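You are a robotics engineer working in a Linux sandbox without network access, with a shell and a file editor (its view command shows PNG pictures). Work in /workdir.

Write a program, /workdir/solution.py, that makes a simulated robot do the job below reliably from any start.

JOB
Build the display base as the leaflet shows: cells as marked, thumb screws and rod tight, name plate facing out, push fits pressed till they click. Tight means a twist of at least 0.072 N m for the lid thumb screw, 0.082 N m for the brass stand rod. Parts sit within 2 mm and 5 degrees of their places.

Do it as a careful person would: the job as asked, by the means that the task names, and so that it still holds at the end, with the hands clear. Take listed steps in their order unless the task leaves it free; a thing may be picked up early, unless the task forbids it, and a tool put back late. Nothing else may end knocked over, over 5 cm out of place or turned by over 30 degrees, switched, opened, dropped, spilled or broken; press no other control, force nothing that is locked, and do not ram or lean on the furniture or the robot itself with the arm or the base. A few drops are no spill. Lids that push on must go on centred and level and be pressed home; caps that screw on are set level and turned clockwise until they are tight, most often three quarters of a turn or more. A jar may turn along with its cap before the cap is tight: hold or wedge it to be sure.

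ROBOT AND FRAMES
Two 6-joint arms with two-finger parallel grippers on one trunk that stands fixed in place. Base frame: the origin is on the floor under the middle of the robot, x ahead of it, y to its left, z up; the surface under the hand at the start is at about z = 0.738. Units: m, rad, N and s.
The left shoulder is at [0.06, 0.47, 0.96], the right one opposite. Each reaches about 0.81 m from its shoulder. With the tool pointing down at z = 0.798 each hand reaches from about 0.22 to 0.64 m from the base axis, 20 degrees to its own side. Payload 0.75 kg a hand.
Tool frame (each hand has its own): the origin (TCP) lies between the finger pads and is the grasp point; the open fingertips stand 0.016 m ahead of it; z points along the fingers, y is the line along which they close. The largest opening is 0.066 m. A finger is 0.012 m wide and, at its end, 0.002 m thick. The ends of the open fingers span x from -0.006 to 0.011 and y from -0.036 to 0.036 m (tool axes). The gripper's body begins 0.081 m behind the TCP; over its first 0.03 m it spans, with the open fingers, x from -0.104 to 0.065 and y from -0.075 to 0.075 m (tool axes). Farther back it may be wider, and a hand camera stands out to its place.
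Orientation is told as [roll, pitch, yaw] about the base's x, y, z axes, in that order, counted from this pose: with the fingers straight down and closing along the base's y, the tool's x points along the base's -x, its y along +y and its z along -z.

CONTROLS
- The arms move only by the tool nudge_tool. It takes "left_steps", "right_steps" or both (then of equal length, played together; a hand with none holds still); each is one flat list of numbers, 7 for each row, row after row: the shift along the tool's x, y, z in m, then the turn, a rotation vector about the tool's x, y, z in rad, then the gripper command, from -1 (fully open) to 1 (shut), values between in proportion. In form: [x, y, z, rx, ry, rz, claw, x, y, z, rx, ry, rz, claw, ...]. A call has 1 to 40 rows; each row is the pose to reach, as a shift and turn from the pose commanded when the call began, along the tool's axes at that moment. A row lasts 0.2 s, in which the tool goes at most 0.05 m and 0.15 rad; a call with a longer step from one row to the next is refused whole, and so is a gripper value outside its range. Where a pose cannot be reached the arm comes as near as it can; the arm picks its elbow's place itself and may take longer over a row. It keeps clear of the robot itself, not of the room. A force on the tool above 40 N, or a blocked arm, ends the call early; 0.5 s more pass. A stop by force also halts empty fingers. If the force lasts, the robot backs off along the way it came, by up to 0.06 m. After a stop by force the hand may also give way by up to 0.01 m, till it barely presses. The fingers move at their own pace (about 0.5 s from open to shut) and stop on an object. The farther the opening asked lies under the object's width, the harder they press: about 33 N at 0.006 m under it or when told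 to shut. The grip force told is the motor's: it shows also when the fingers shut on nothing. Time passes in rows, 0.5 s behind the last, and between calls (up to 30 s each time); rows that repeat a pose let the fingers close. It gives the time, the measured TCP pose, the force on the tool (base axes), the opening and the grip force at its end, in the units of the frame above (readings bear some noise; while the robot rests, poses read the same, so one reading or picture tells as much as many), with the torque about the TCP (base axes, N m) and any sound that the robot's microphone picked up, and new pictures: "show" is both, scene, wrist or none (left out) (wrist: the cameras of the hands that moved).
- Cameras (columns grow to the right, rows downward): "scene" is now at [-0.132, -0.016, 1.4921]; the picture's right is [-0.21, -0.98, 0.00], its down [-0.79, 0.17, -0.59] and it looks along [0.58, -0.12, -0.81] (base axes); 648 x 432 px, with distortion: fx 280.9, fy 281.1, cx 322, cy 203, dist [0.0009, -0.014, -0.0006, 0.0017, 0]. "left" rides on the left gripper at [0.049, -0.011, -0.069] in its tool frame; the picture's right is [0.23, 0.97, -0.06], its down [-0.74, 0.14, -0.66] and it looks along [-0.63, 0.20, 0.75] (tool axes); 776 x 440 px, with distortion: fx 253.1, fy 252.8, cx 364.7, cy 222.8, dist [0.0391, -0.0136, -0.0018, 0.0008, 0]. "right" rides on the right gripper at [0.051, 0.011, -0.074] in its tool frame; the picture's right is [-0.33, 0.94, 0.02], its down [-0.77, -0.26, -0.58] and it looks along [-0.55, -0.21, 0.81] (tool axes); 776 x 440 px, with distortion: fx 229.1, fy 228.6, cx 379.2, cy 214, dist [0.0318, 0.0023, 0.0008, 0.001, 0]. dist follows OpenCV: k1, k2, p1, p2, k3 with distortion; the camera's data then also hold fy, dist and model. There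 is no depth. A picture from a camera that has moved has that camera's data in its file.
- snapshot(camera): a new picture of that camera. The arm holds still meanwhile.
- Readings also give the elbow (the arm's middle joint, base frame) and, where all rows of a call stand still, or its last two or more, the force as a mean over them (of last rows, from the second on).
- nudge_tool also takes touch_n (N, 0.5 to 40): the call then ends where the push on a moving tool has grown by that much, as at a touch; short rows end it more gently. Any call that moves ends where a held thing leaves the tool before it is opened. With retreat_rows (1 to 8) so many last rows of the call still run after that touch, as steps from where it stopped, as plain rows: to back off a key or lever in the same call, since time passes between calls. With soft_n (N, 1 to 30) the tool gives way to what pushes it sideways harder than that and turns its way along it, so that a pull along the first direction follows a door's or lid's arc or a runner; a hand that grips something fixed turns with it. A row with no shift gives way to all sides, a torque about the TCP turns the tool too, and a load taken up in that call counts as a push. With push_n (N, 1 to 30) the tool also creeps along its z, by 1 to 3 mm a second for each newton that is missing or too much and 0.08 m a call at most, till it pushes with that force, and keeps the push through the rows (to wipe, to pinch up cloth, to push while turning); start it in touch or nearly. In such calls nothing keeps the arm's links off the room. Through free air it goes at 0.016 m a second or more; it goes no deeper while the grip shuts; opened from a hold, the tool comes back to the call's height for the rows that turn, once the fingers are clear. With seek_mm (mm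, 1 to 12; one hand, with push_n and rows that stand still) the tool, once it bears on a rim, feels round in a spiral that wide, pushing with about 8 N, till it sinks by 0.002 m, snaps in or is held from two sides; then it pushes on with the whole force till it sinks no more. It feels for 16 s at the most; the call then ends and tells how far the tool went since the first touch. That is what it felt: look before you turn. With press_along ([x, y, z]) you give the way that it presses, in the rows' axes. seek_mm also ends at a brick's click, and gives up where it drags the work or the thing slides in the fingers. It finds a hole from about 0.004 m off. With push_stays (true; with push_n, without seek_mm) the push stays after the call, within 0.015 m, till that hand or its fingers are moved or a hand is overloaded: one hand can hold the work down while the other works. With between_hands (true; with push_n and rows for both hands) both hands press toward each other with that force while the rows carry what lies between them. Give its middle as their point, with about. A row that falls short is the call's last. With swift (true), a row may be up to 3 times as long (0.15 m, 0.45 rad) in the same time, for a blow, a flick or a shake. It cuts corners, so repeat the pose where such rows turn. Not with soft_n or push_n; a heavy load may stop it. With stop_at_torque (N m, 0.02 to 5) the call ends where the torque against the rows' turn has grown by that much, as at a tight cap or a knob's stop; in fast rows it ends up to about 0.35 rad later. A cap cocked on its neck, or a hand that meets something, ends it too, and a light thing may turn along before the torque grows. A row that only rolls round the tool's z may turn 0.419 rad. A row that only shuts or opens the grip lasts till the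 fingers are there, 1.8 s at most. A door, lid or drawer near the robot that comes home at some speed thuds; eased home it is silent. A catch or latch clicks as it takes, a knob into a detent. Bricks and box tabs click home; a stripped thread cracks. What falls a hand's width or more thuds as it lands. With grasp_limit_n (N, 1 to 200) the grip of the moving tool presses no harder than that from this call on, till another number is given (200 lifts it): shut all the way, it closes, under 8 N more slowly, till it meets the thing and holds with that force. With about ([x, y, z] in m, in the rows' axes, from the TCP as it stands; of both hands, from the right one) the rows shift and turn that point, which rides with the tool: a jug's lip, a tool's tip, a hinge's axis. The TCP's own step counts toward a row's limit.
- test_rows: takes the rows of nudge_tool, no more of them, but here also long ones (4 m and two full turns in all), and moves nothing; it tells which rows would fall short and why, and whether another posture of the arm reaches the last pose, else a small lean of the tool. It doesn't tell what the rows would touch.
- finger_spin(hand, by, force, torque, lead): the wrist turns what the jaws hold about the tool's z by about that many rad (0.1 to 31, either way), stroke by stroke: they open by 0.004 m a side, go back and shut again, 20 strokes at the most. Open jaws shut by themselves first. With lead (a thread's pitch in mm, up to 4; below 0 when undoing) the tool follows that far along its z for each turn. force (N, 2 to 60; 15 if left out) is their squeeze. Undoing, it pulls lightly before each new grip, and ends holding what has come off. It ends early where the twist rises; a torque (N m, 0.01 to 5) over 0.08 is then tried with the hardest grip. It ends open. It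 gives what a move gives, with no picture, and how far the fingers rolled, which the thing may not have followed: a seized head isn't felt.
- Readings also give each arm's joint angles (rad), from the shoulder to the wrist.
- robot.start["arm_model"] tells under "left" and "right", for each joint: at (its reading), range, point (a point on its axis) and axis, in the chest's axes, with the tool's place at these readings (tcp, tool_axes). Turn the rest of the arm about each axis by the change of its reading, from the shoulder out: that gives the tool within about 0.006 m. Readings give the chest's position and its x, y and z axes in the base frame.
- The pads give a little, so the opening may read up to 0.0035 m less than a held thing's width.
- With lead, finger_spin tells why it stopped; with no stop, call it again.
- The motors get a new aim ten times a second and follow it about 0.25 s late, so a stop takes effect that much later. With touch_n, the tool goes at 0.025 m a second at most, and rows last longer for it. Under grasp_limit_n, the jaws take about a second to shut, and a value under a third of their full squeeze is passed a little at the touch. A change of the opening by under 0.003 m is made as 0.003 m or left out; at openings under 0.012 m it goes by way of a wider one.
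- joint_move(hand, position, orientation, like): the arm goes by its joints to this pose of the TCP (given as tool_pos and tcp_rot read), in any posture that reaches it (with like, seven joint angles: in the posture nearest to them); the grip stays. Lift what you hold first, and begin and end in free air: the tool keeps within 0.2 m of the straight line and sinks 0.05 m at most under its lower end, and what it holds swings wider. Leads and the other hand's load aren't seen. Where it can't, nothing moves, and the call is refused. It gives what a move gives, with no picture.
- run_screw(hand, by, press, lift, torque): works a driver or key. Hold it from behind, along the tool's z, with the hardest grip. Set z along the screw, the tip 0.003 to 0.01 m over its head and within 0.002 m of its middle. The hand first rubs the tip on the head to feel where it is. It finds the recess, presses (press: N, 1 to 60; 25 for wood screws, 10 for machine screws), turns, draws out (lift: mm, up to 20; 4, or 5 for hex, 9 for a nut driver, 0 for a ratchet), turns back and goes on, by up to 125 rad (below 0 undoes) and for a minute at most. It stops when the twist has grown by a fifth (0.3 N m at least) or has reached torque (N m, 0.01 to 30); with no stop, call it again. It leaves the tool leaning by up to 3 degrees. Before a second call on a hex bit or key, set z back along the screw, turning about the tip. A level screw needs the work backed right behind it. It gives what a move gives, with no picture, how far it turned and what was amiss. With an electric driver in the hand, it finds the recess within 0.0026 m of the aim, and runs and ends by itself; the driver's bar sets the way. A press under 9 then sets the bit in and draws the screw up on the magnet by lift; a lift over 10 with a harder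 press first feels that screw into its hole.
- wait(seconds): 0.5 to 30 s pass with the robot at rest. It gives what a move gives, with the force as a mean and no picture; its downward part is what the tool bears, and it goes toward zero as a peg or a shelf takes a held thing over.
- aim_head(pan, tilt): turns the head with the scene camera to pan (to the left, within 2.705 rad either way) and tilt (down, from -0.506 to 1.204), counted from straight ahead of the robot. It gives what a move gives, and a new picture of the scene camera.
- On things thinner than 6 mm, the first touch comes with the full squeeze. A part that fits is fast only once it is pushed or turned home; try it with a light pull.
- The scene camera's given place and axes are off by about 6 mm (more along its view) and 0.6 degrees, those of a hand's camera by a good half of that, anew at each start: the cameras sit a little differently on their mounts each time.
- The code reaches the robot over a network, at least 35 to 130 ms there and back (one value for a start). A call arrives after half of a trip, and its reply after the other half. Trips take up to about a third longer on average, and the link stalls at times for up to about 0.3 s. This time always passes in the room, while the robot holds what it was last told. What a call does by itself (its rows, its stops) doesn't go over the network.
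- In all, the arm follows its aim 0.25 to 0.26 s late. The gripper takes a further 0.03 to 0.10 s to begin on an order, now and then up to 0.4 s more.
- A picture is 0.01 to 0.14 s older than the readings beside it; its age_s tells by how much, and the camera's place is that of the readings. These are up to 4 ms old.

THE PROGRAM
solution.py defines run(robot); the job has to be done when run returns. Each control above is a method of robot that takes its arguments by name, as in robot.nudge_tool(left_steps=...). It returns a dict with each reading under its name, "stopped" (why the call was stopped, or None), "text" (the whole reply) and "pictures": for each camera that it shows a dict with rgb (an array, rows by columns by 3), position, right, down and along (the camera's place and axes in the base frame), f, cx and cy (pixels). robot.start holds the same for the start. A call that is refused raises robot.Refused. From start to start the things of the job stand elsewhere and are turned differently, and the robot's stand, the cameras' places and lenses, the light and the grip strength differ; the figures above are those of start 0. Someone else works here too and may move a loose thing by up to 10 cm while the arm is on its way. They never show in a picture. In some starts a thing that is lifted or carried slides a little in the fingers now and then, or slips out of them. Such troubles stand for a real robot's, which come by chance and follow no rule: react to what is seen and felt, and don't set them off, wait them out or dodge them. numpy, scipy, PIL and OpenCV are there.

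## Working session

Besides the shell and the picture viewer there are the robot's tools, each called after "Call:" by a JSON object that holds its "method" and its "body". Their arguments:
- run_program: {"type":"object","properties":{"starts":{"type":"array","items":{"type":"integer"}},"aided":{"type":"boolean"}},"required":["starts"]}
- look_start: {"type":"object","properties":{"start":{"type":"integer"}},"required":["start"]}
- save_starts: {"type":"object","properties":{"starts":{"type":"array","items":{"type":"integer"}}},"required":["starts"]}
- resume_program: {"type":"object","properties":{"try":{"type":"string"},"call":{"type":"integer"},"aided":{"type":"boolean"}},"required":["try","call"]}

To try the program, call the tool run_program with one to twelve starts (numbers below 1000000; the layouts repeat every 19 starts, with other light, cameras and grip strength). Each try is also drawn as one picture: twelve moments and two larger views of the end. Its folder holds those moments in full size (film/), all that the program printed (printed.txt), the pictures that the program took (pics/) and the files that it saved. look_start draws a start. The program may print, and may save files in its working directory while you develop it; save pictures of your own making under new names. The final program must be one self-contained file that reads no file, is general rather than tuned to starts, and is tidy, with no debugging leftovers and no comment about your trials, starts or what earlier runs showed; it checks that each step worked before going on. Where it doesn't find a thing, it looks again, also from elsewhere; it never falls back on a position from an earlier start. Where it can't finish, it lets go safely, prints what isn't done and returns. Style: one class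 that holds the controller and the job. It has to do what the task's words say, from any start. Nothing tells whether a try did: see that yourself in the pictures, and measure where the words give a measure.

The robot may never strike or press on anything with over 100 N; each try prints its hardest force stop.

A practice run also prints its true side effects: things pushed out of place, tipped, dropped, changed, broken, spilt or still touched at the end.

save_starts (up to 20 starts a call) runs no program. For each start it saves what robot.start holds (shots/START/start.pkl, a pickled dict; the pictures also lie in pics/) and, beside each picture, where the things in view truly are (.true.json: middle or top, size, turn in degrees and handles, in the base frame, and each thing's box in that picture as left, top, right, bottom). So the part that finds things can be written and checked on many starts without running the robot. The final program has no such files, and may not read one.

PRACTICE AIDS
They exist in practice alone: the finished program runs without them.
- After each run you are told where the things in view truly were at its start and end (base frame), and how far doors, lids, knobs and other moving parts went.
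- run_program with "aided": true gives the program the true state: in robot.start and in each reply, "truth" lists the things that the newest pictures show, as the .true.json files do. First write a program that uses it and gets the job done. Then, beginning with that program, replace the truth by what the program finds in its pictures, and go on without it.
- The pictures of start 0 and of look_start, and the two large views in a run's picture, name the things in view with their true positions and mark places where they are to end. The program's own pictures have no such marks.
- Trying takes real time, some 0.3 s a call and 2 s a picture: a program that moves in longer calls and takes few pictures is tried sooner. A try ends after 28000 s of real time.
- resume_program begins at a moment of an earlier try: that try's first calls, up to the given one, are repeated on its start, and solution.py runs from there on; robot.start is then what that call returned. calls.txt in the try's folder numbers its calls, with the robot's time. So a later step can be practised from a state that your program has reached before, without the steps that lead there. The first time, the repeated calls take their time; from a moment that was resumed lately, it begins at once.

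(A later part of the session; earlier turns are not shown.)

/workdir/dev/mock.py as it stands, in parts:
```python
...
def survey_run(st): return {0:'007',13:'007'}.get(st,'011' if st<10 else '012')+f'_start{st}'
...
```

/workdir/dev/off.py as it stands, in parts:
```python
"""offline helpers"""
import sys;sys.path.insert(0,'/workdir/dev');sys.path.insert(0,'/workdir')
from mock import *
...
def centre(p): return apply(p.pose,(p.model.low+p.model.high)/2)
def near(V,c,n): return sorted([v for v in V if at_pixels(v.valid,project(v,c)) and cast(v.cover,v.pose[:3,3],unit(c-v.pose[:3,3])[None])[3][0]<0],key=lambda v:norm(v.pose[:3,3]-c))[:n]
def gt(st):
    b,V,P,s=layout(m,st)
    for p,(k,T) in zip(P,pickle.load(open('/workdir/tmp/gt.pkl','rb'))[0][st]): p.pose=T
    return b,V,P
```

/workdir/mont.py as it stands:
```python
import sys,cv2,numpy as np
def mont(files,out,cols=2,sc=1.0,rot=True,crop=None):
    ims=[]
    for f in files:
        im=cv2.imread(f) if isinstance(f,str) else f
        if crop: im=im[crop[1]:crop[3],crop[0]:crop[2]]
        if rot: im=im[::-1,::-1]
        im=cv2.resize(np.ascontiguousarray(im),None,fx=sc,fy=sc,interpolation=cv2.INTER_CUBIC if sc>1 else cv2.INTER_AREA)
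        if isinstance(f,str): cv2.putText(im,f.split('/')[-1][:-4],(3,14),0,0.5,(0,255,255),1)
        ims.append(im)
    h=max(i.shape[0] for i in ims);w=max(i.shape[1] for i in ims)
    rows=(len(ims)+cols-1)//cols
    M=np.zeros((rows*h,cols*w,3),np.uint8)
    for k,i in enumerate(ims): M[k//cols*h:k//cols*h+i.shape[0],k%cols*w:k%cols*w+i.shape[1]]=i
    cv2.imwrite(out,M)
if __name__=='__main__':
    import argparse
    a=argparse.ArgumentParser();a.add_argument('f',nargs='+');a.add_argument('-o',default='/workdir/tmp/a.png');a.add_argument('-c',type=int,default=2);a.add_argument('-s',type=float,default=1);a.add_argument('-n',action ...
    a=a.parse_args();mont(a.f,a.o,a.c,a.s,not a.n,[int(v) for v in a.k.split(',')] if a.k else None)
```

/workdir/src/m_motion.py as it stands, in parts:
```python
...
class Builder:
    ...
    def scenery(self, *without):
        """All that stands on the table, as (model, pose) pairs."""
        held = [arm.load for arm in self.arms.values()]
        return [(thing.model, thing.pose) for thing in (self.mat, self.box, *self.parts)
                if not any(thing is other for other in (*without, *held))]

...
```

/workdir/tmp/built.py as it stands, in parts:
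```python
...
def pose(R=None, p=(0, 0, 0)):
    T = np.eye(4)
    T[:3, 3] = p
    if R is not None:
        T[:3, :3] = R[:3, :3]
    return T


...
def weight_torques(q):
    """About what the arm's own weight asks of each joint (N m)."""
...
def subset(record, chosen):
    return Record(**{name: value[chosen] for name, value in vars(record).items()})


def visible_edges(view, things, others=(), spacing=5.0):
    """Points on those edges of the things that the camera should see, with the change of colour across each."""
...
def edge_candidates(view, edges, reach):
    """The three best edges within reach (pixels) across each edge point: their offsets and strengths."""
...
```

View /workdir/tmp/a.png

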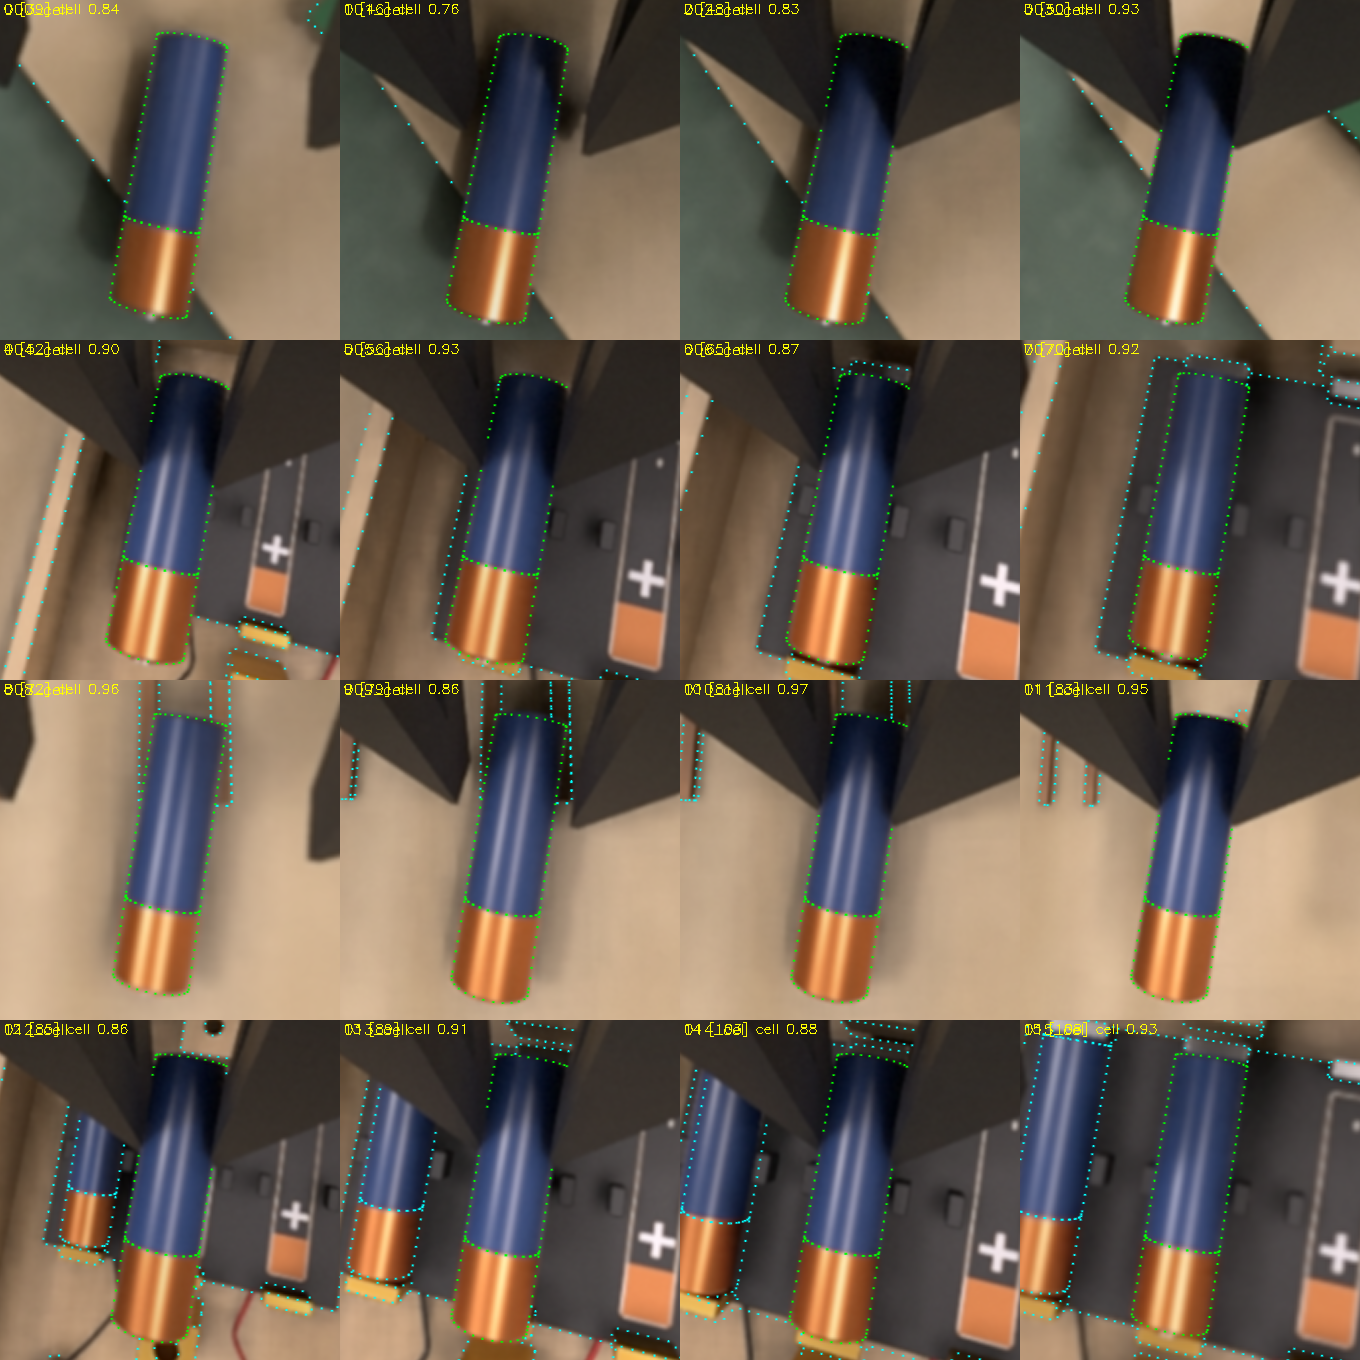

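```bash
cd /workdir && grep TEXT runs/013_start0/log.txt | sed 's/left joints allow a turn about the tool.s z of: \[[^]]*\]//' | grep -v 'TEXT *$' | cut -c1-250 | head -20; grep final runs/013_start0/log.txt | cut -c200-500; sed -n '38,72p' runs/013_start0/calls.txt | tr '\n' ';'
```

```text
 [61] TEXT  | heard: snap
', [0.453, 0.076, 0.754], [0.746, 0.762], -96.0, 3), ('display base box', [0.488, -0.09, 0.763], [0.747, 0.78], -86.0, 0)]
0.484, -0.048, 0.768], [0.758, 0.777], -85.0, 9), ('display base box', [0.487, -0.089, 0.763], [0.747, 0.78], -86.0, 0)]
38 118.0 s nudge_tool;39 118.1 s snapshot;40 119.2 s nudge_tool;41 121.2 s nudge_tool;42 122.4 s nudge_tool;43 124.2 s nudge_tool;44 125.2 s nudge_tool;45 126.3 s nudge_tool;46 126.4 s snapshot;47 127.7 s nudge_tool;48 127.8 s snapshot;49 130.1 s nudge_tool;50 130.2 s snapshot;51 137.2 s nudge_tool;52 137.3 s snapshot;53 139.5 s nudge_tool;54 140.7 s nudge_tool;55 141.9 s nudge_tool;56 141.9 s snapshot;57 143.3 s nudge_tool;58 144.9 s nudge_tool;59 146.1 s nudge_tool;60 147.3 s nudge_tool;61 148.5 s nudge_tool;62 149.7 s nudge_tool;63 150.9 s nudge_tool;64 152.1 s nudge_tool;65 152.2 s snapshot;66 153.3 s nudge_tool;67 154.3 s nudge_tool;68 156.3 s nudge_tool;69 157.5 s nudge_tool;70 157.6 s snapshot;71 162.2 s nudge_tool;72 162.3 s snapshot;
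```

```bash
cd /workdir && export OMP_NUM_THREADS=1 OPENBLAS_NUM_THREADS=1 && cat > tmp/t8.py <<'E'
import sys;sys.path.insert(0,'/workdir/dev')
from off import *
R={}
for st in range(0,19):
    b,V,P=gt(st);b.parts=P
    for p in P:
        c=centre(p)
        for v in near(V,c,5):
            e=visible_edges(v,[(p.model,p.pose)],b.scenery(p),2.5)
            bg=e.stuff==STUFF['mat'];e=subset(e,bg.any(1)&e.alone)
            if len(e.pixel)<5: continue
            sg=np.where(e.stuff[:,1]==STUFF['mat'],1,-1)
            for g in (1,2.2):
                w=Record(**vars(v));w.rgb=(255*(v.rgb/255)**g).astype(np.float32)
                o,s=edge_candidates(w,e,2);ok=s[:,0]>.3
                side=abs(e.tangent@p.pose[:3,2])>.99
                for nm,k in (('side',side),('rim',~side)):
                    R.setdefault((p.kind,nm,g),[]).append((o[:,0]*sg)[ok&k])
                    if p.kind=='cell' and nm=='side': R.setdefault(('z',st,v.arm.hand,g),[]).append((o[:,0]*sg)[ok&k])
for k in sorted(R):
    if k[-1]==1:
        x=np.concatenate(R[k]);y=np.concatenate(R[k[:-1]+(2.2,)])
        if len(x)>40: print(k[:-1],len(x),'%.2f (%.2f)  lin %.2f (%.2f)'%(x.mean(),x.std(),y.mean(),y.std()))
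E
python tmp/t8.py
```

```text
('board', 'rim') 4433 0.02 (0.32)  lin 0.34 (0.37)
('cap', 'rim') 1265 -0.05 (0.33)  lin 0.23 (0.29)
('cap', 'side') 156 0.08 (0.33)  lin 0.32 (0.29)
('cell', 'rim') 2881 -0.17 (0.46)  lin 0.18 (0.48)
('cell', 'side') 5673 -0.07 (0.34)  lin 0.26 (0.36)
('flasher', 'rim') 1352 -0.02 (0.37)  lin 0.20 (0.47)
('flasher', 'side') 144 -0.02 (0.30)  lin 0.21 (0.38)
('lamp', 'rim') 820 0.09 (0.48)  lin -0.02 (0.47)
('lid', 'rim') 9758 0.00 (0.32)  lin 0.25 (0.35)
('lid', 'side') 66 -0.05 (0.39)  lin 0.18 (0.39)
('mount', 'rim') 1009 0.01 (0.55)  lin -0.06 (0.58)
('plate', 'rim') 1835 -0.18 (0.87)  lin -0.31 (0.97)
('plate', 'side') 272 -0.14 (0.67)  lin 0.03 (0.71)
('rod', 'rim') 320 -0.31 (0.95)  lin -0.23 (1.01)
('rod', 'side') 1068 -0.16 (0.38)  lin 0.09 (0.39)
('screw', 'rim') 2692 -0.15 (0.66)  lin 0.11 (0.70)
('screw', 'side') 1841 0.19 (0.66)  lin 0.38 (0.69)
('z', 0, 'left') 291 -0.09 (0.30)  lin 0.21 (0.26)
('z', 1, 'left') 232 -0.03 (0.38)  lin 0.24 (0.36)
('z', 1, 'right') 56 -0.22 (0.39)  lin 0.08 (0.47)
('z', 2, 'left') 203 0.02 (0.35)  lin 0.28 (0.51)
('z', 2, 'right') 92 -0.08 (0.17)  lin 0.23 (0.18)
('z', 3, 'left') 300 -0.08 (0.41)  lin 0.24 (0.33)
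('z', 4, 'left') 169 0.03 (0.32)  lin 0.31 (0.41)
('z', 5, 'left') 230 -0.05 (0.24)  lin 0.28 (0.26)
('z', 6, 'left') 170 -0.03 (0.42)  lin 0.38 (0.49)
('z', 7, 'left') 382 -0.07 (0.15)  lin 0.20 (0.17)
('z', 8, 'left') 321 -0.14 (0.28)  lin 0.20 (0.30)
('z', 9, 'left') 288 -0.06 (0.42)  lin 0.35 (0.49)
('z', 10, 'left') 272 -0.06 (0.31)  lin 0.33 (0.29)
('z', 11, 'left') 410 -0.15 (0.38)  lin 0.28 (0.29)
('z', 12, 'left') 275 -0.02 (0.30)  lin 0.27 (0.32)
('z', 13, 'left') 291 0.02 (0.18)  lin 0.31 (0.34)
('z', 14, 'left') 292 -0.10 (0.30)  lin 0.27 (0.36)
('z', 15, 'left') 219 -0.06 (0.33)  lin 0.25 (0.40)
('z', 16, 'left') 278 -0.03 (0.51)  lin 0.39 (0.45)
('z', 17, 'left') 452 -0.11 (0.33)  lin 0.19 (0.35)
('z', 18, 'left') 338 -0.12 (0.25)  lin 0.17 (0.33)
```

```bash
cd /workdir && export OMP_NUM_THREADS=1 OPENBLAS_NUM_THREADS=1 && cat > tmp/t9.py <<'E'
import sys;sys.path.insert(0,'/workdir/dev')
from off import *
def load(f):
    L=[];f=open(f,'rb')
    while 1:
        try: L.append(pickle.load(f))
        except EOFError: return L
rows=[]
for st in range(19):
    for h,q0,path,aim,q,lead in load(f'runs/{survey_run(st)}/servo.pkl'):
        d=np.diff([q0,*path],axis=0);way=np.sign(d[-1]);steady=(np.sign(d[-6:])==way).all(0)
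        rows.append((st*2+(h=='left'),way,steady,aim-q,weight_torques(q),d[-1],d[-6:].sum(0)))
g,way,steady,e,tau,last,run=map(np.array,zip(*rows))
for j in range(6):
    k=steady[:,j]&(abs(run[:,j])>.01);G=np.eye(38)[g[k]];w=way[k,j][:,None];t=tau[k,j][:,None];y=e[k,j]*1e3
    for nm,A in (('common',np.c_[t,w,w*abs(t),1+0*t]),('fric/run',np.c_[t,w*abs(t),w*abs(last[k,j][:,None])*1e3,1+0*t,G*w]),('both/run',np.c_[t,w*abs(t),w*abs(last[k,j][:,None])*1e3,1+0*t,G*w,G*(t if j in(1,2) else 1)])):
        c,_,r,_=np.linalg.lstsq(A,y,rcond=1e-6);print(j,nm,k.sum(),c[:4],'sd %.2f'%np.sqrt(((A@c-y)**2).sum()/(len(y)-r)),(c[4:42].mean().round(2),c[4:42].std().round(2)) if len(c)>4 else '')
for h,q0,path,aim,q,lead in load('runs/013_start0/servo.pkl'):
    print(len(path),'want',(path[-1]-q0)[:5].clip(-.099,.099)*1e3,'miss',(q-path[-1])[:5]*1e3,'lag',(aim-q+DROOP*weight_torques(q))[:5]*1e3,lead[1]*1e3,lead[2]*1e3)
E
python tmp/t9.py | sed 's/  */ /g'
```

```text
0 common 271 [0. 2.74 0. 0.1 ] sd 1.73 
0 fric/run 271 [ 0. -0. 0.27 0.19] sd 1.71 (np.float64(2.27), np.float64(0.68))
0 both/run 271 [-0. -0. 0.23 0.22] sd 1.63 (np.float64(2.44), np.float64(0.74))
1 common 256 [-2.55 3.35 1.49 -1.42] sd 2.69 
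1 fric/run 256 [-2.69 1.38 0.42 -0.42] sd 2.68 (np.float64(3.45), np.float64(1.01))
1 both/run 256 [-2.63 1.42 0.41 -0.44] sd 2.53 (np.float64(3.25), np.float64(0.95))
2 common 283 [ 0.43 10.56 -1.01 -8.75] sd 4.84 
2 fric/run 283 [ 1.66 -1.59 0.44 -13.25] sd 4.74 (np.float64(11.59), np.float64(1.89))
2 both/run 283 [ 1.48 -2.91 0.51 -12.72] sd 4.79 (np.float64(16.17), np.float64(1.82))
3 common 288 [-12.17 2.52 2.74 -0.07] sd 2.79 
3 fric/run 288 [-11.11 2.37 0.7 -0.08] sd 2.68 (np.float64(1.73), np.float64(0.88))
3 both/run 288 [-14.69 0.55 0.87 -0.14] sd 2.47 (np.float64(1.38), np.float64(0.84))
4 common 283 [-4.86 2.61 3.57 -0.27] sd 3.88 
4 fric/run 283 [-5.34 -1.45 0.98 -0.29] sd 3.72 (np.float64(1.52), np.float64(1.36))
4 both/run 283 [-2.81 1.8 0.93 -0.29] sd 3.65 (np.float64(1.44), np.float64(1.35))
5 common 337 [0. 3.62 0. 0.3 ] sd 3.66 
5 fric/run 337 [-0. -0. 0.28 0.36] sd 3.46 (np.float64(2.37), np.float64(1.55))
5 both/run 337 [-0. -0. 0.3 0.35] sd 3.44 (np.float64(2.33), np.float64(1.57))
26 want [ 99. -99. 99. -99. 59.3] miss [ 0.32 -3.61 0.11 6.23 -1.69] lag [ 1.12 15.85 2.78 0.72 0.88] [ 0.2 13.14] [-3.08 5.88]
6 want [ 0.71 48.08 16.76 -6.11 -78.52] miss [-1.26 0.79 -2.85 -2.98 5.07] lag [ 2.48 12.56 5.65 -6.15 -4.79] [ 0.02 13.12] [-2.35 6.4 ]
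2 want [ 1.26 -0.79 2.85 2.98 -5.07] miss [-0.97 -2.72 2.4 3.87 -1.32] lag [ 2.72 -10.41 1.66 1.56 -0.47] [ 1.18 12.06] [-2.79 6.1 ]
5 want [ 0.99 33.51 -2.46 -3.03 -29.19] miss [-1.33 4.26 -8.76 -1.55 7.03] lag [ 3.37 9.04 -0.1 -6.27 -8.45] [ 0.6 11.69] [-1.28 5.03]
1 want [ 1.33 -4.26 8.76 1.55 -7.03] miss [-0.63 4.33 -6.28 3.54 4.26] lag [ 3. -15.37 10.04 1.04 -7.43] [-0.46 12.61] [-0.3 5.69]
2 want [ 0.63 -4.33 6.28 -3.54 -4.26] miss [ 1.36 0.98 -0.72 -5.95 1.43] lag [ 1.14 -14.05 6.11 -1.49 -5.48] [-0.64 12.75] [-0.21 5.75]
7 want [ -0.05 -88.65 -7.29 -2.23 95.35] miss [-0.58 3.8 -4.21 -6.62 7.02] lag [ 0.22 -17.16 -1.75 0.89 -3.96] [-0.64 12.75] [-0.21 5.75]
30 want [-99. 99. -99. -99. -99.] miss [-0.19 1.39 -5.69 0.16 -0.77] lag [ 2.44 10.75 11.25 -5.93 -3.5 ] [-1.06 12.63] [1.56 6.18]
6 want [ -0.79 48.96 15.19 -13.44 -47.11] miss [ -0.16 -8.9 12.07 -4.17 -12.71] lag [-2.78 20.43 -4.34 -1.65 8.77] [ 0.88 13.15] [-0.4 5.74]
2 want [ 0.16 8.9 -12.07 4.17 12.71] miss [-0.31 -4.6 9.91 3.86 -6.97] lag [ 0.05 18.59 -16.06 1.01 11.91] [ 1.76 13.38] [-2.5 6.86]
2 want [ 0.31 4.6 -9.91 -3.86 6.97] miss [ 0.58 -2.57 5.54 0.71 -1.13] lag [ 1.77 17.69 -14.9 -5.73 9.1 ] [ 2.18 13.48] [-3.57 7.41]
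2 want [ -2.94 10.37 -16.06 9.7 7.13] miss [-0.21 -0.38 1.04 1.43 -0.71] lag [ -2.73 16.04 -12.02 1.98 9.04] [ 2.24 13.5 ] [-3.74 7.49]
4 want [ 0.2 12.1 -0.24 -4.04 -11.21] miss [-0.13 0.28 -5.67 1.44 6.36] lag [-0.2 15.46 1.95 -6.76 -7.02] [ 2.24 13.5 ] [-3.74 7.49]
6 want [ 0.06 -55.62 -9.9 13.44 62.22] miss [ 0.25 10.27 -4.44 1.08 1.23] lag [ -0.58 -21.49 -6.82 1.94 7.23] [ 2.24 13.5 ] [-3.74 7.49]
10 want [ 99. -99. 99. -99. -99.] miss [-1.56 5.94 -5.99 3.6 1.32] lag [ 3.76 -17.15 9.74 -8.93 -1.97] [ 0.09 14.36] [-1.76 8.01]
6 want [ -6.26 50.6 5.16 -3.13 -55.14] miss [-0.29 3.6 -1.86 -8.37 1.53] lag [-2.18 10.86 8.1 1.65 -2.77] [-0.83 14.03] [-1.3 8.12]
2 want [ 0.29 -3.6 1.86 8.37 -1.53] miss [-0.4 1.81 -0.12 0.62 -1.07] lag [ 0.66 -16.67 6.93 3.09 -0.63] [-1.25 14.24] [-1.27 8.13]
4 want [ 0.48 29.27 -1.33 -17.97 -23.17] miss [-0.54 -0.32 -4.24 0.41 3.61] lag [ 3.44 13.33 -5.13 -4.79 -5.03] [-1.19 14.26] [-0.27 7.62]
2 want [ 0.54 0.32 4.24 -0.41 -3.61] miss [ 0.25 1.75 -1. -3.24 -4.32] lag [ 2.81 11.34 8.34 -1.25 2.13] [-1.46 14.15] [-0.12 7.67]
2 want [-0.25 -1.75 1. 3.24 4.32] miss [ 0.25 2.61 -2.27 -0.1 4.81] lag [ 0.09 -18.2 9.82 3.89 3.24] [-1.91 14.41] [0.2 7.78]
7 want [ -0.25 -88.85 -4.31 49.72 77.23] miss [ 0.05 1.95 0.02 -1.26 1.27] lag [ 0.3 -18.26 -7.62 5.08 5.08] [-1.91 14.41] [0.2 7.78]
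10 want [-99. 99. -99. 99. 99.] miss [ 1.25 -5.89 8.42 -4.18 4.26] lag [ -3.56 18.34 -16.01 8.02 2.06] [-0.16 14.82] [-2.36 8.56]
6 want [ 1.03 52.83 11.51 -27.78 -64.86] miss [-0.27 2.22 4.63 2.37 1.58] lag [ 2.98 12.42 1.54 -5.24 -4.4 ] [-0.7 14.7] [-3.54 8.18]
2 want [ 0.27 -2.22 -4.63 -2.37 -1.58] miss [ -0.18 2.81 -12.87 1.26 2.14] lag [ 0.18 -18.17 1.18 -4.93 -5.41] [-1.38 15.02] [-1.8 7.49]
2 want [ 0.18 -2.81 12.87 -1.26 -2.14] miss [-0.65 1.45 3.18 -4.67 0.08] lag [ 0.64 -17.85 2.5 0.68 -3.99] [-1.66 15.14] [-2.38 7.25]
3 want [ 2.15 -8.88 24.7 -14.51 -28.17] miss [ -1.48 7.28 -11.5 4.99 4.2 ] lag [ 4.28 -24.04 16.38 -7.98 -8.08] [-2.83 15.62] [-1.11 7.73]
2 want [ 1.48 -7.28 11.5 -4.99 -4.2 ] miss [-1.59 5.28 -7.67 7.73 0.59] lag [ 4.83 -23.7 14.3 -11.72 -5.27] [-3.57 15.91] [-0.04 8.11]
2 want [ 1.59 -5.28 7.67 -7.73 -0.59] miss [-0.76 4.53 -8.66 5.37 1.79] lag [ 4.38 -23.98 16.74 -10.69 -6.57] [-4.14 16.12] [0.96 8.45]
1 want [ 0.76 -4.53 8.66 -5.37 -1.79] miss [-0.76 4.53 -8.66 5.37 1.79] lag [ 4.53 -24.75 18.08 -11.54 -6.85] [-4.66 16.29] [1.88 8.74]
1 want [ 0.76 -4.53 8.66 -5.37 -1.79] miss [ 1.35 3.21 -7.33 3.62 3.18] lag [ 2.55 -24.13 17.97 -10.56 -8.5 ] [-5. 16.41] [2.68 8.98]
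2 want [-1.35 -3.21 7.33 -3.62 -3.18] miss [-2.34 3.29 -4.62 2.17 -2.4 ] lag [ 0.01 -24.68 16.29 -9.6 -3.34] [-5.35 16.51] [3.17 9.12]
4 want [ 2.34 9.37 3.65 -6.93 -7.87] miss [ 1.15 -4.54 2.98 -3.38 -0.86] lag [ 2.7 15.69 9.32 -4.31 -4.58] [-5.35 16.51] [3.17 9.12]
6 want [ -0.01 -59.71 -2.48 24.29 54.47] miss [ 0.06 4.33 -7.3 0.21 4.34] lag [ 1.08 -26.16 1.37 2.38 -1.25] [-5.35 16.51] [3.17 9.12]
```

```bash
cd /workdir && ls && wc -l src/*.py dev/*.py && cat src/a_geom.py src/b_solid.py
```

```text
__pycache__
dev
mont.py
pics
runs
shots
solution.py
src
start0
tmp
  153 src/a_geom.py
  168 src/b_solid.py
  149 src/c_models.py
  175 src/d_vision.py
  206 src/e_find.py
  214 src/m_motion.py
  153 src/n_look.py
  122 src/o_plan.py
   43 src/p_handle.py
   61 dev/core.py
   91 dev/data0.py
   53 dev/devrun.py
   22 dev/dv.py
    7 dev/ed.py
   40 dev/explore.py
   33 dev/hooks.py
   36 dev/kin.py
   33 dev/mock.py
   26 dev/off.py
 1785 total
"""Builds the display base with two soft arms, guided by their hand cameras.

Every thing has a small solid model. Fitting its edges to a picture tells where the
hand truly is, where a loose part lies and how a held part sits in the fingers.
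"""
import itertools
import math
from types import SimpleNamespace as Record

import cv2
import numpy as np
from scipy import ndimage
from scipy.spatial import ConvexHull
from scipy.spatial.transform import Rotation

MM = 0.001
DEG = math.pi / 180
UP = np.array([0.0, 0.0, 1.0])


# ---------------------------------------------------------------- poses

def rx(a):
    c, s = math.cos(a), math.sin(a)
    return np.array([[1, 0, 0], [0, c, -s], [0, s, c]])


def ry(a):
    c, s = math.cos(a), math.sin(a)
    return np.array([[c, 0, s], [0, 1, 0], [-s, 0, c]])


def rz(a):
    c, s = math.cos(a), math.sin(a)
    return np.array([[c, -s, 0], [s, c, 0], [0, 0, 1]])


def turn(vector):
    return cv2.Rodrigues(np.array(vector, float))[0]


def turn_vector(R):
    return Rotation.from_matrix(R[:3, :3]).as_rotvec()


def norm(v):
    return np.linalg.norm(v, axis=-1)


def unit(v):
    return v / (norm(v)[..., None] + 1e-12)


def turn_onto(a, b):
    """The shortest turn that takes the unit vector a onto b."""
    axis = np.cross(a, b)
    return turn(unit(axis) * math.atan2(norm(axis), a @ b))


def wrap(angle):
    return (angle + math.pi) % (2 * math.pi) - math.pi


def pose(R=None, p=(0, 0, 0)):
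    T = np.eye(4)
    T[:3, 3] = p
    if R is not None:
        T[:3, :3] = R[:3, :3]
    return T


def inv(T):
    return pose(T[:3, :3].T, -T[:3, :3].T @ T[:3, 3])


def apply(T, points):
    return np.asarray(points) @ T[:3, :3].T + T[:3, 3]


def shifted(T, shift):
    return pose(T, T[:3, 3] + shift)


def stepped(T, step):
    """T shifted, and turned about its own origin, both in the outer frame's axes."""
    return pose(turn(step[3:6]) @ T[:3, :3], T[:3, 3] + step[:3])


def step_between(A, B):
    return np.r_[B[:3, 3] - A[:3, 3], turn_vector(B[:3, :3] @ A[:3, :3].T)]


# ---------------------------------------------------------------- arms

HANDS = ("left", "right")
POINTING_DOWN = np.diag([-1.0, 1.0, -1.0])
SHOULDER = {"left": np.array([0.06, 0.47, 0.96]), "right": np.array([0.06, -0.47, 0.96])}
UPPER_ARM = np.array([0.05955, 0.0, 0.3])
FOREARM = 0.3
WRIST_TO_TCP = 0.1998
JOINT_LOW = np.array([-3.0, -1.7, 0.42, -2.6, 0.2, -3.03])
JOINT_HIGH = np.array([3.0, 1.2, 2.9, 2.6, 2.15, 3.03])


def arm_frames(hand, q):
    """The tool's pose and the arm's Jacobian at the joint angles q."""
    waist = rz(q[0])
    upper = waist @ ry(q[1])
    fore = upper @ ry(q[2])
    rolled = fore @ rz(q[3])
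    R = rolled @ ry(q[4]) @ rz(q[5])
    elbow = SHOULDER[hand] + upper @ UPPER_ARM
    wrist = elbow + FOREARM * fore[:, 2]
    tcp = wrist + WRIST_TO_TCP * R[:, 2]
    axes = np.array([UP, waist[:, 1], waist[:, 1], fore[:, 2], rolled[:, 1], R[:, 2]])
    points = np.array([SHOULDER[hand], SHOULDER[hand], elbow, wrist, wrist, wrist])
    return pose(R, tcp), np.c_[np.cross(axes, tcp - points), axes].T


def forward(hand, q):
    return arm_frames(hand, q)[0]


def joints_for(hand, T):
    """The joint angles (elbow up) for a pose of the tool, or None beyond the arm's length."""
    x, y, z = T[:3, 3] - WRIST_TO_TCP * T[:3, 2] - SHOULDER[hand]
    upper, kink = math.hypot(*UPPER_ARM), math.atan2(UPPER_ARM[0], UPPER_ARM[2])
    cosine = (x * x + y * y + z * z - upper ** 2 - FOREARM ** 2) / (2 * upper * FOREARM)
    if abs(cosine) >= 1:
        return None
    bend, waist = math.acos(cosine), math.atan2(y, x)
    lean = math.atan2(math.hypot(x, y), z) - math.atan2(FOREARM * math.sin(bend), upper + FOREARM * cosine)
    W = (rz(waist) @ ry(lean + bend)).T @ T[:3, :3]
    return np.array([waist, lean - kink, bend + kink, math.atan2(W[1, 2], W[0, 2]),
                     math.acos(min(1.0, W[2, 2])), math.atan2(W[2, 1], -W[2, 0])])


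def weight_torques(q):
    """About what the arm's own weight asks of each joint (N m)."""
    fore = q[1] + q[2]
    along, across = math.cos(q[4]), math.sin(q[4])
    hand = 0.47 * (math.sin(fore) * along + math.cos(fore) * math.cos(q[3]) * across)
    elbow = 3.73 * math.sin(fore) + hand
    return np.array([0, 6.14 * math.sin(q[1]) + 1.05 * math.cos(q[1]) + elbow, elbow,
                     -0.47 * math.sin(fore) * math.sin(q[3]) * across,
                     0.47 * (math.sin(fore) * math.cos(q[3]) * along + math.cos(fore) * across), 0])


def read_pose(reply, hand):
    roll, pitch, yaw = reply[hand + "_tcp_rot"]
    return pose(rz(yaw) @ ry(pitch) @ rx(roll) @ POINTING_DOWN, reply[hand + "_tool_pos"])


# ---------------------------------------------------------------- solid models

# Rough colours beside the mat's, and by how much (in log) their brightness and their hue vary.
COLOURS = {
    "unknown": (120, 110, 95, 0.8, 0.3), "steel": (126, 120, 106, 0.5, 0.1), "chrome": (155, 135, 100, 0.2, 0.05),
    "mat": (215, 185, 135, 0.2, 0.035), "pine": (185, 150, 108, 0.33, 0.06), "beech": (180, 128, 82, 0.33, 0.06),
    "walnut": (108, 80, 60, 0.18, 0.05), "table": (94, 108, 88, 0.25, 0.05), "black": (40, 36, 31, 0.33, 0.08),
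    "finger": (30, 29, 27, 0.3, 0.08), "holder": (62, 58, 54, 0.3, 0.1), "brass": (155, 108, 35, 0.45, 0.16),
    "copper": (172, 95, 36, 0.33, 0.16), "blue": (54, 68, 112, 0.23, 0.09), "green": (46, 97, 56, 0.16, 0.13),
    "red": (160, 50, 42, 0.3, 0.16), "white": (237, 233, 202, 0.13, 0.05), "grey": (222, 215, 194, 0.22, 0.055),
}
STUFF = {name: number for number, name in enumerate(COLOURS)}
TINTS = np.log(np.array(list(COLOURS.values()))[:, :3] + 12)
VARIETY = np.array(list(COLOURS.values()))[:, [3, 4, 4]] * (1, 0.85, 1.2)
CUBE_FACES = ((0, 1, 3, 2), (4, 5, 7, 6), (0, 1, 5, 4), (2, 3, 7, 6), (0, 2, 6, 4), (1, 3, 7, 5))
CUBE_EDGES = [(a, a | bit) for a in range(8) for bit in (1, 2, 4) if not a & bit]


def block(stuff, xs, ys, zs, sharp=True):
    """A cuboid between the given bounds (mm). Only sharp shapes lend their edges to a fit."""
    return Record(stuff=stuff, sharp=sharp, drum=None,
                  corners=np.array(list(itertools.product(sorted(xs), sorted(ys), sorted(zs))), float))


def drum(stuff, x, y, radius, zs, sharp=True):
    """An upright cylinder (mm)."""
    shape = block(stuff, span(x, 2 * radius), span(y, 2 * radius), zs, sharp)
    shape.drum = (x, y, radius, *zs)
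    return shape


def span(middle, size):
    return middle - size / 2, middle + size / 2


def paint(z, layer=1):
    """The bounds of a mark on a face at the height z."""
    return z, z + 0.02 * layer


def wire_frame(shape):
    """Points along the edges of a shape (mm), a few mm apart."""
    if shape.drum:
        x, y, radius, low, high = shape.drum
        angle = np.linspace(0, 2 * math.pi, int(2 * radius) + 3, endpoint=False)
        return np.concatenate([np.c_[x + radius * np.cos(angle), y + radius * np.sin(angle), np.full(len(angle), z)]
                               for z in np.linspace(low, high, int((high - low) / 5) + 2)])
    return np.concatenate([np.linspace(a, b, int(norm(a - b) / 3) + 2 if norm(a - b) < 250 else 2)
                           for a, b in shape.corners[np.array(CUBE_EDGES)]])


def solid(shapes, scale):
    """Turns shapes into arrays (m) for casting rays, drawing edges and measuring gaps."""
    shapes = sorted(shapes, key=lambda shape: shape.drum is not None)
    corners = np.array([shape.corners for shape in shapes]) * scale * MM
    middles = corners.mean(1)
    blocks = sum(shape.drum is None for shape in shapes)
    quads = corners[:blocks][:, np.array(CUBE_FACES)]
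    normals = unit(np.cross(quads[:, :, 2] - quads[:, :, 0], quads[:, :, 3] - quads[:, :, 1]) * 1e6)
    normals *= np.sign(((quads.mean(2) - middles[:blocks, None]) * normals).sum(-1))[..., None]
    sharp = np.array([shape.sharp for shape in shapes])
    owners = np.flatnonzero(sharp[:blocks])
    lines = corners[owners][:, np.array(CUBE_EDGES)].reshape(-1, 2, 3)
    owners = np.repeat(owners, len(CUBE_EDGES))
    flat = np.ptp(corners[:, :, 2], axis=1) < 0.2 * MM
    drawn = ~flat[owners] | (lines[:, :, 2].min(1) > middles[owners, 2])
    frame = np.concatenate([wire_frame(shape) for shape, mark in zip(shapes, flat) if not mark]) * scale * MM
    low, high = corners.min((0, 1)), corners.max((0, 1))
    return Record(stuff=np.array([STUFF[shape.stuff] for shape in shapes]), sharp=sharp, flat=flat, blocks=blocks,
                  unit=scale * MM, frame=frame, low=low, high=high, middle=(low + high) / 2,
                  corners=corners, middles=middles, radii=norm(corners - middles[:, None]).max(1),
                  normals=normals, offsets=(quads.mean(2) * normals).sum(-1), lines=lines[drawn], owners=owners[drawn],
                  drums=np.array([shape.drum for shape in shapes[blocks:]]).reshape(-1, 5) * scale * MM)


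def distances(model, points):
    """About how far points (in the model's frame) lie outside of it."""
    depth = (points @ model.normals.reshape(-1, 3).T).reshape(len(points), model.blocks, 6) - model.offsets
    x, y, radius, low, high = model.drums.T
    round_ones = np.maximum(np.hypot(points[:, :1] - x, points[:, 1:2] - y) - radius,
                            np.maximum(low - points[:, 2:], points[:, 2:] - high))
    return np.c_[depth.max(2), round_ones].min(1)


def gap_between(movers, things, limit):
    """The least distance, up to limit, between two lists of (model, pose) pairs."""
    gap = limit
    for (mover, A), (model, B) in itertools.product(movers, things):
        T = inv(B) @ A
        tips = apply(T, mover.frame if len(mover.drums) else mover.corners.reshape(-1, 3))
        if (tips.min(0) > model.high + gap).any() or (tips.max(0) < model.low - gap).any():
            continue
        for body, points in ((model, tips), (mover, apply(inv(T), model.frame))):
            points = points[((points > body.low - gap) & (points < body.high + gap)).all(1)]
            gap = distances(body, points).min(initial=gap)
    return gap


def cast_one(model, origin, rays):
    """Where rays from one point enter the shapes of a model: ray, distance, shape and face of each hit."""
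    to_middle = model.middles - origin
    along = rays @ to_middle.T
    ray, shape = np.nonzero(((to_middle ** 2).sum(1) - along ** 2 < model.radii ** 2) & (along > -model.radii))
    enter, leave, face = np.zeros(len(ray)), np.zeros(len(ray)), np.zeros(len(ray), int)
    boxy = shape < model.blocks
    if boxy.any():
        slope = np.einsum("nfk,nk->nf", model.normals[shape[boxy]], rays[ray[boxy]]) + 1e-15
        reach = (model.offsets - model.normals @ origin)[shape[boxy]] / slope
        entering = np.where(slope < 0, reach, -np.inf)
        enter[boxy], face[boxy] = entering.max(1), entering.argmax(1)
        leave[boxy] = np.where(slope > 0, reach, np.inf).min(1)
    if not boxy.all():
        drums, d = model.drums[shape[~boxy] - model.blocks], rays[ray[~boxy]] + 1e-15
        off = origin[:2] - drums[:, :2]
        a, b = (d[:, :2] ** 2).sum(1), (d[:, :2] * off).sum(1)
        square = b * b - a * ((off ** 2).sum(1) - drums[:, 2] ** 2)
        root = np.sign(square) * np.sqrt(abs(square))
        ends = (drums[:, 3:] - origin[2]) / d[:, 2:]
        enter[~boxy] = np.maximum((-b - root) / a, ends.min(1))
        leave[~boxy] = np.minimum((-b + root) / a, ends.max(1))
        face[~boxy] = np.where((-b - root) / a > ends.min(1), 6, 4 + ends.argmin(1))
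    hit = (enter < leave) & (enter > 0)
    return ray[hit], enter[hit], shape[hit], face[hit]


def cast(things, origin, rays):
    """The nearest hit of each ray among (model, pose) pairs: distance, stuff, face, thing and shape."""
    depth = np.full(len(rays), 9.0)
    (stuff, face), (thing, piece) = np.zeros((2, len(rays)), int), np.full((2, len(rays)), -1)
    for number, (model, T) in enumerate(things):
        ray, far, shape, side = cast_one(model, apply(inv(T), origin), rays @ T[:3, :3])
        order = np.argsort(-far)
        order = order[far[order] < depth[ray[order]]]
        ray, shape = ray[order], shape[order]
        depth[ray], stuff[ray], face[ray], thing[ray], piece[ray] = far[order], model.stuff[shape], side[order], number, shape
    return depth, stuff, face, thing, piece


def outline(model, eye, pitch):
    """Points on a model's edges as seen from eye, about pitch (rad) apart, with their tangents and shapes."""
    lines, owners = [model.lines], [model.owners]
    points, tangents, shapes = [], [], []
    for shape, (x, y, radius, low, high) in enumerate(model.drums, model.blocks):
        if not model.sharp[shape]:
            continue
        count = int(np.clip(2 * math.pi * radius / (pitch * norm(model.middles[shape] - eye)), 6, 80))
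        angle = np.arange(count) * 2 * math.pi / count
        out = np.c_[np.cos(angle), np.sin(angle), np.zeros(count)]
        for z in (high,) if model.flat[shape] else (low, high):
            points.append(radius * out + (x, y, z))
            tangents.append(out[:, [1, 0, 2]] * (-1, 1, 0))
            shapes.append(np.full(count, shape))
        away = math.hypot(eye[0] - x, eye[1] - y)
        if away > radius and not model.flat[shape]:
            for side in (-1, 1):
                a = math.atan2(eye[1] - y, eye[0] - x) + side * math.acos(radius / away)
                lines.append([[(x + radius * math.cos(a), y + radius * math.sin(a), z) for z in (low, high)]])
                owners.append([shape])
    lines, owners = np.concatenate(lines), np.concatenate(owners)
    ways = lines[:, 1] - lines[:, 0]
    seen = norm(unit(lines[:, 1] - eye) - unit(lines[:, 0] - eye))
    counts = np.minimum(np.round(seen / pitch), 60).astype(int)
    line = np.repeat(np.arange(len(lines)), counts)
    part = (np.arange(len(line)) - (np.cumsum(counts) - counts)[line] + 0.5) / counts[line]
    points.append(lines[line, 0] + part[:, None] * ways[line])
    return np.concatenate(points), np.concatenate(tangents + [unit(ways)[line]]), np.concatenate(shapes + [owners[line]])
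```

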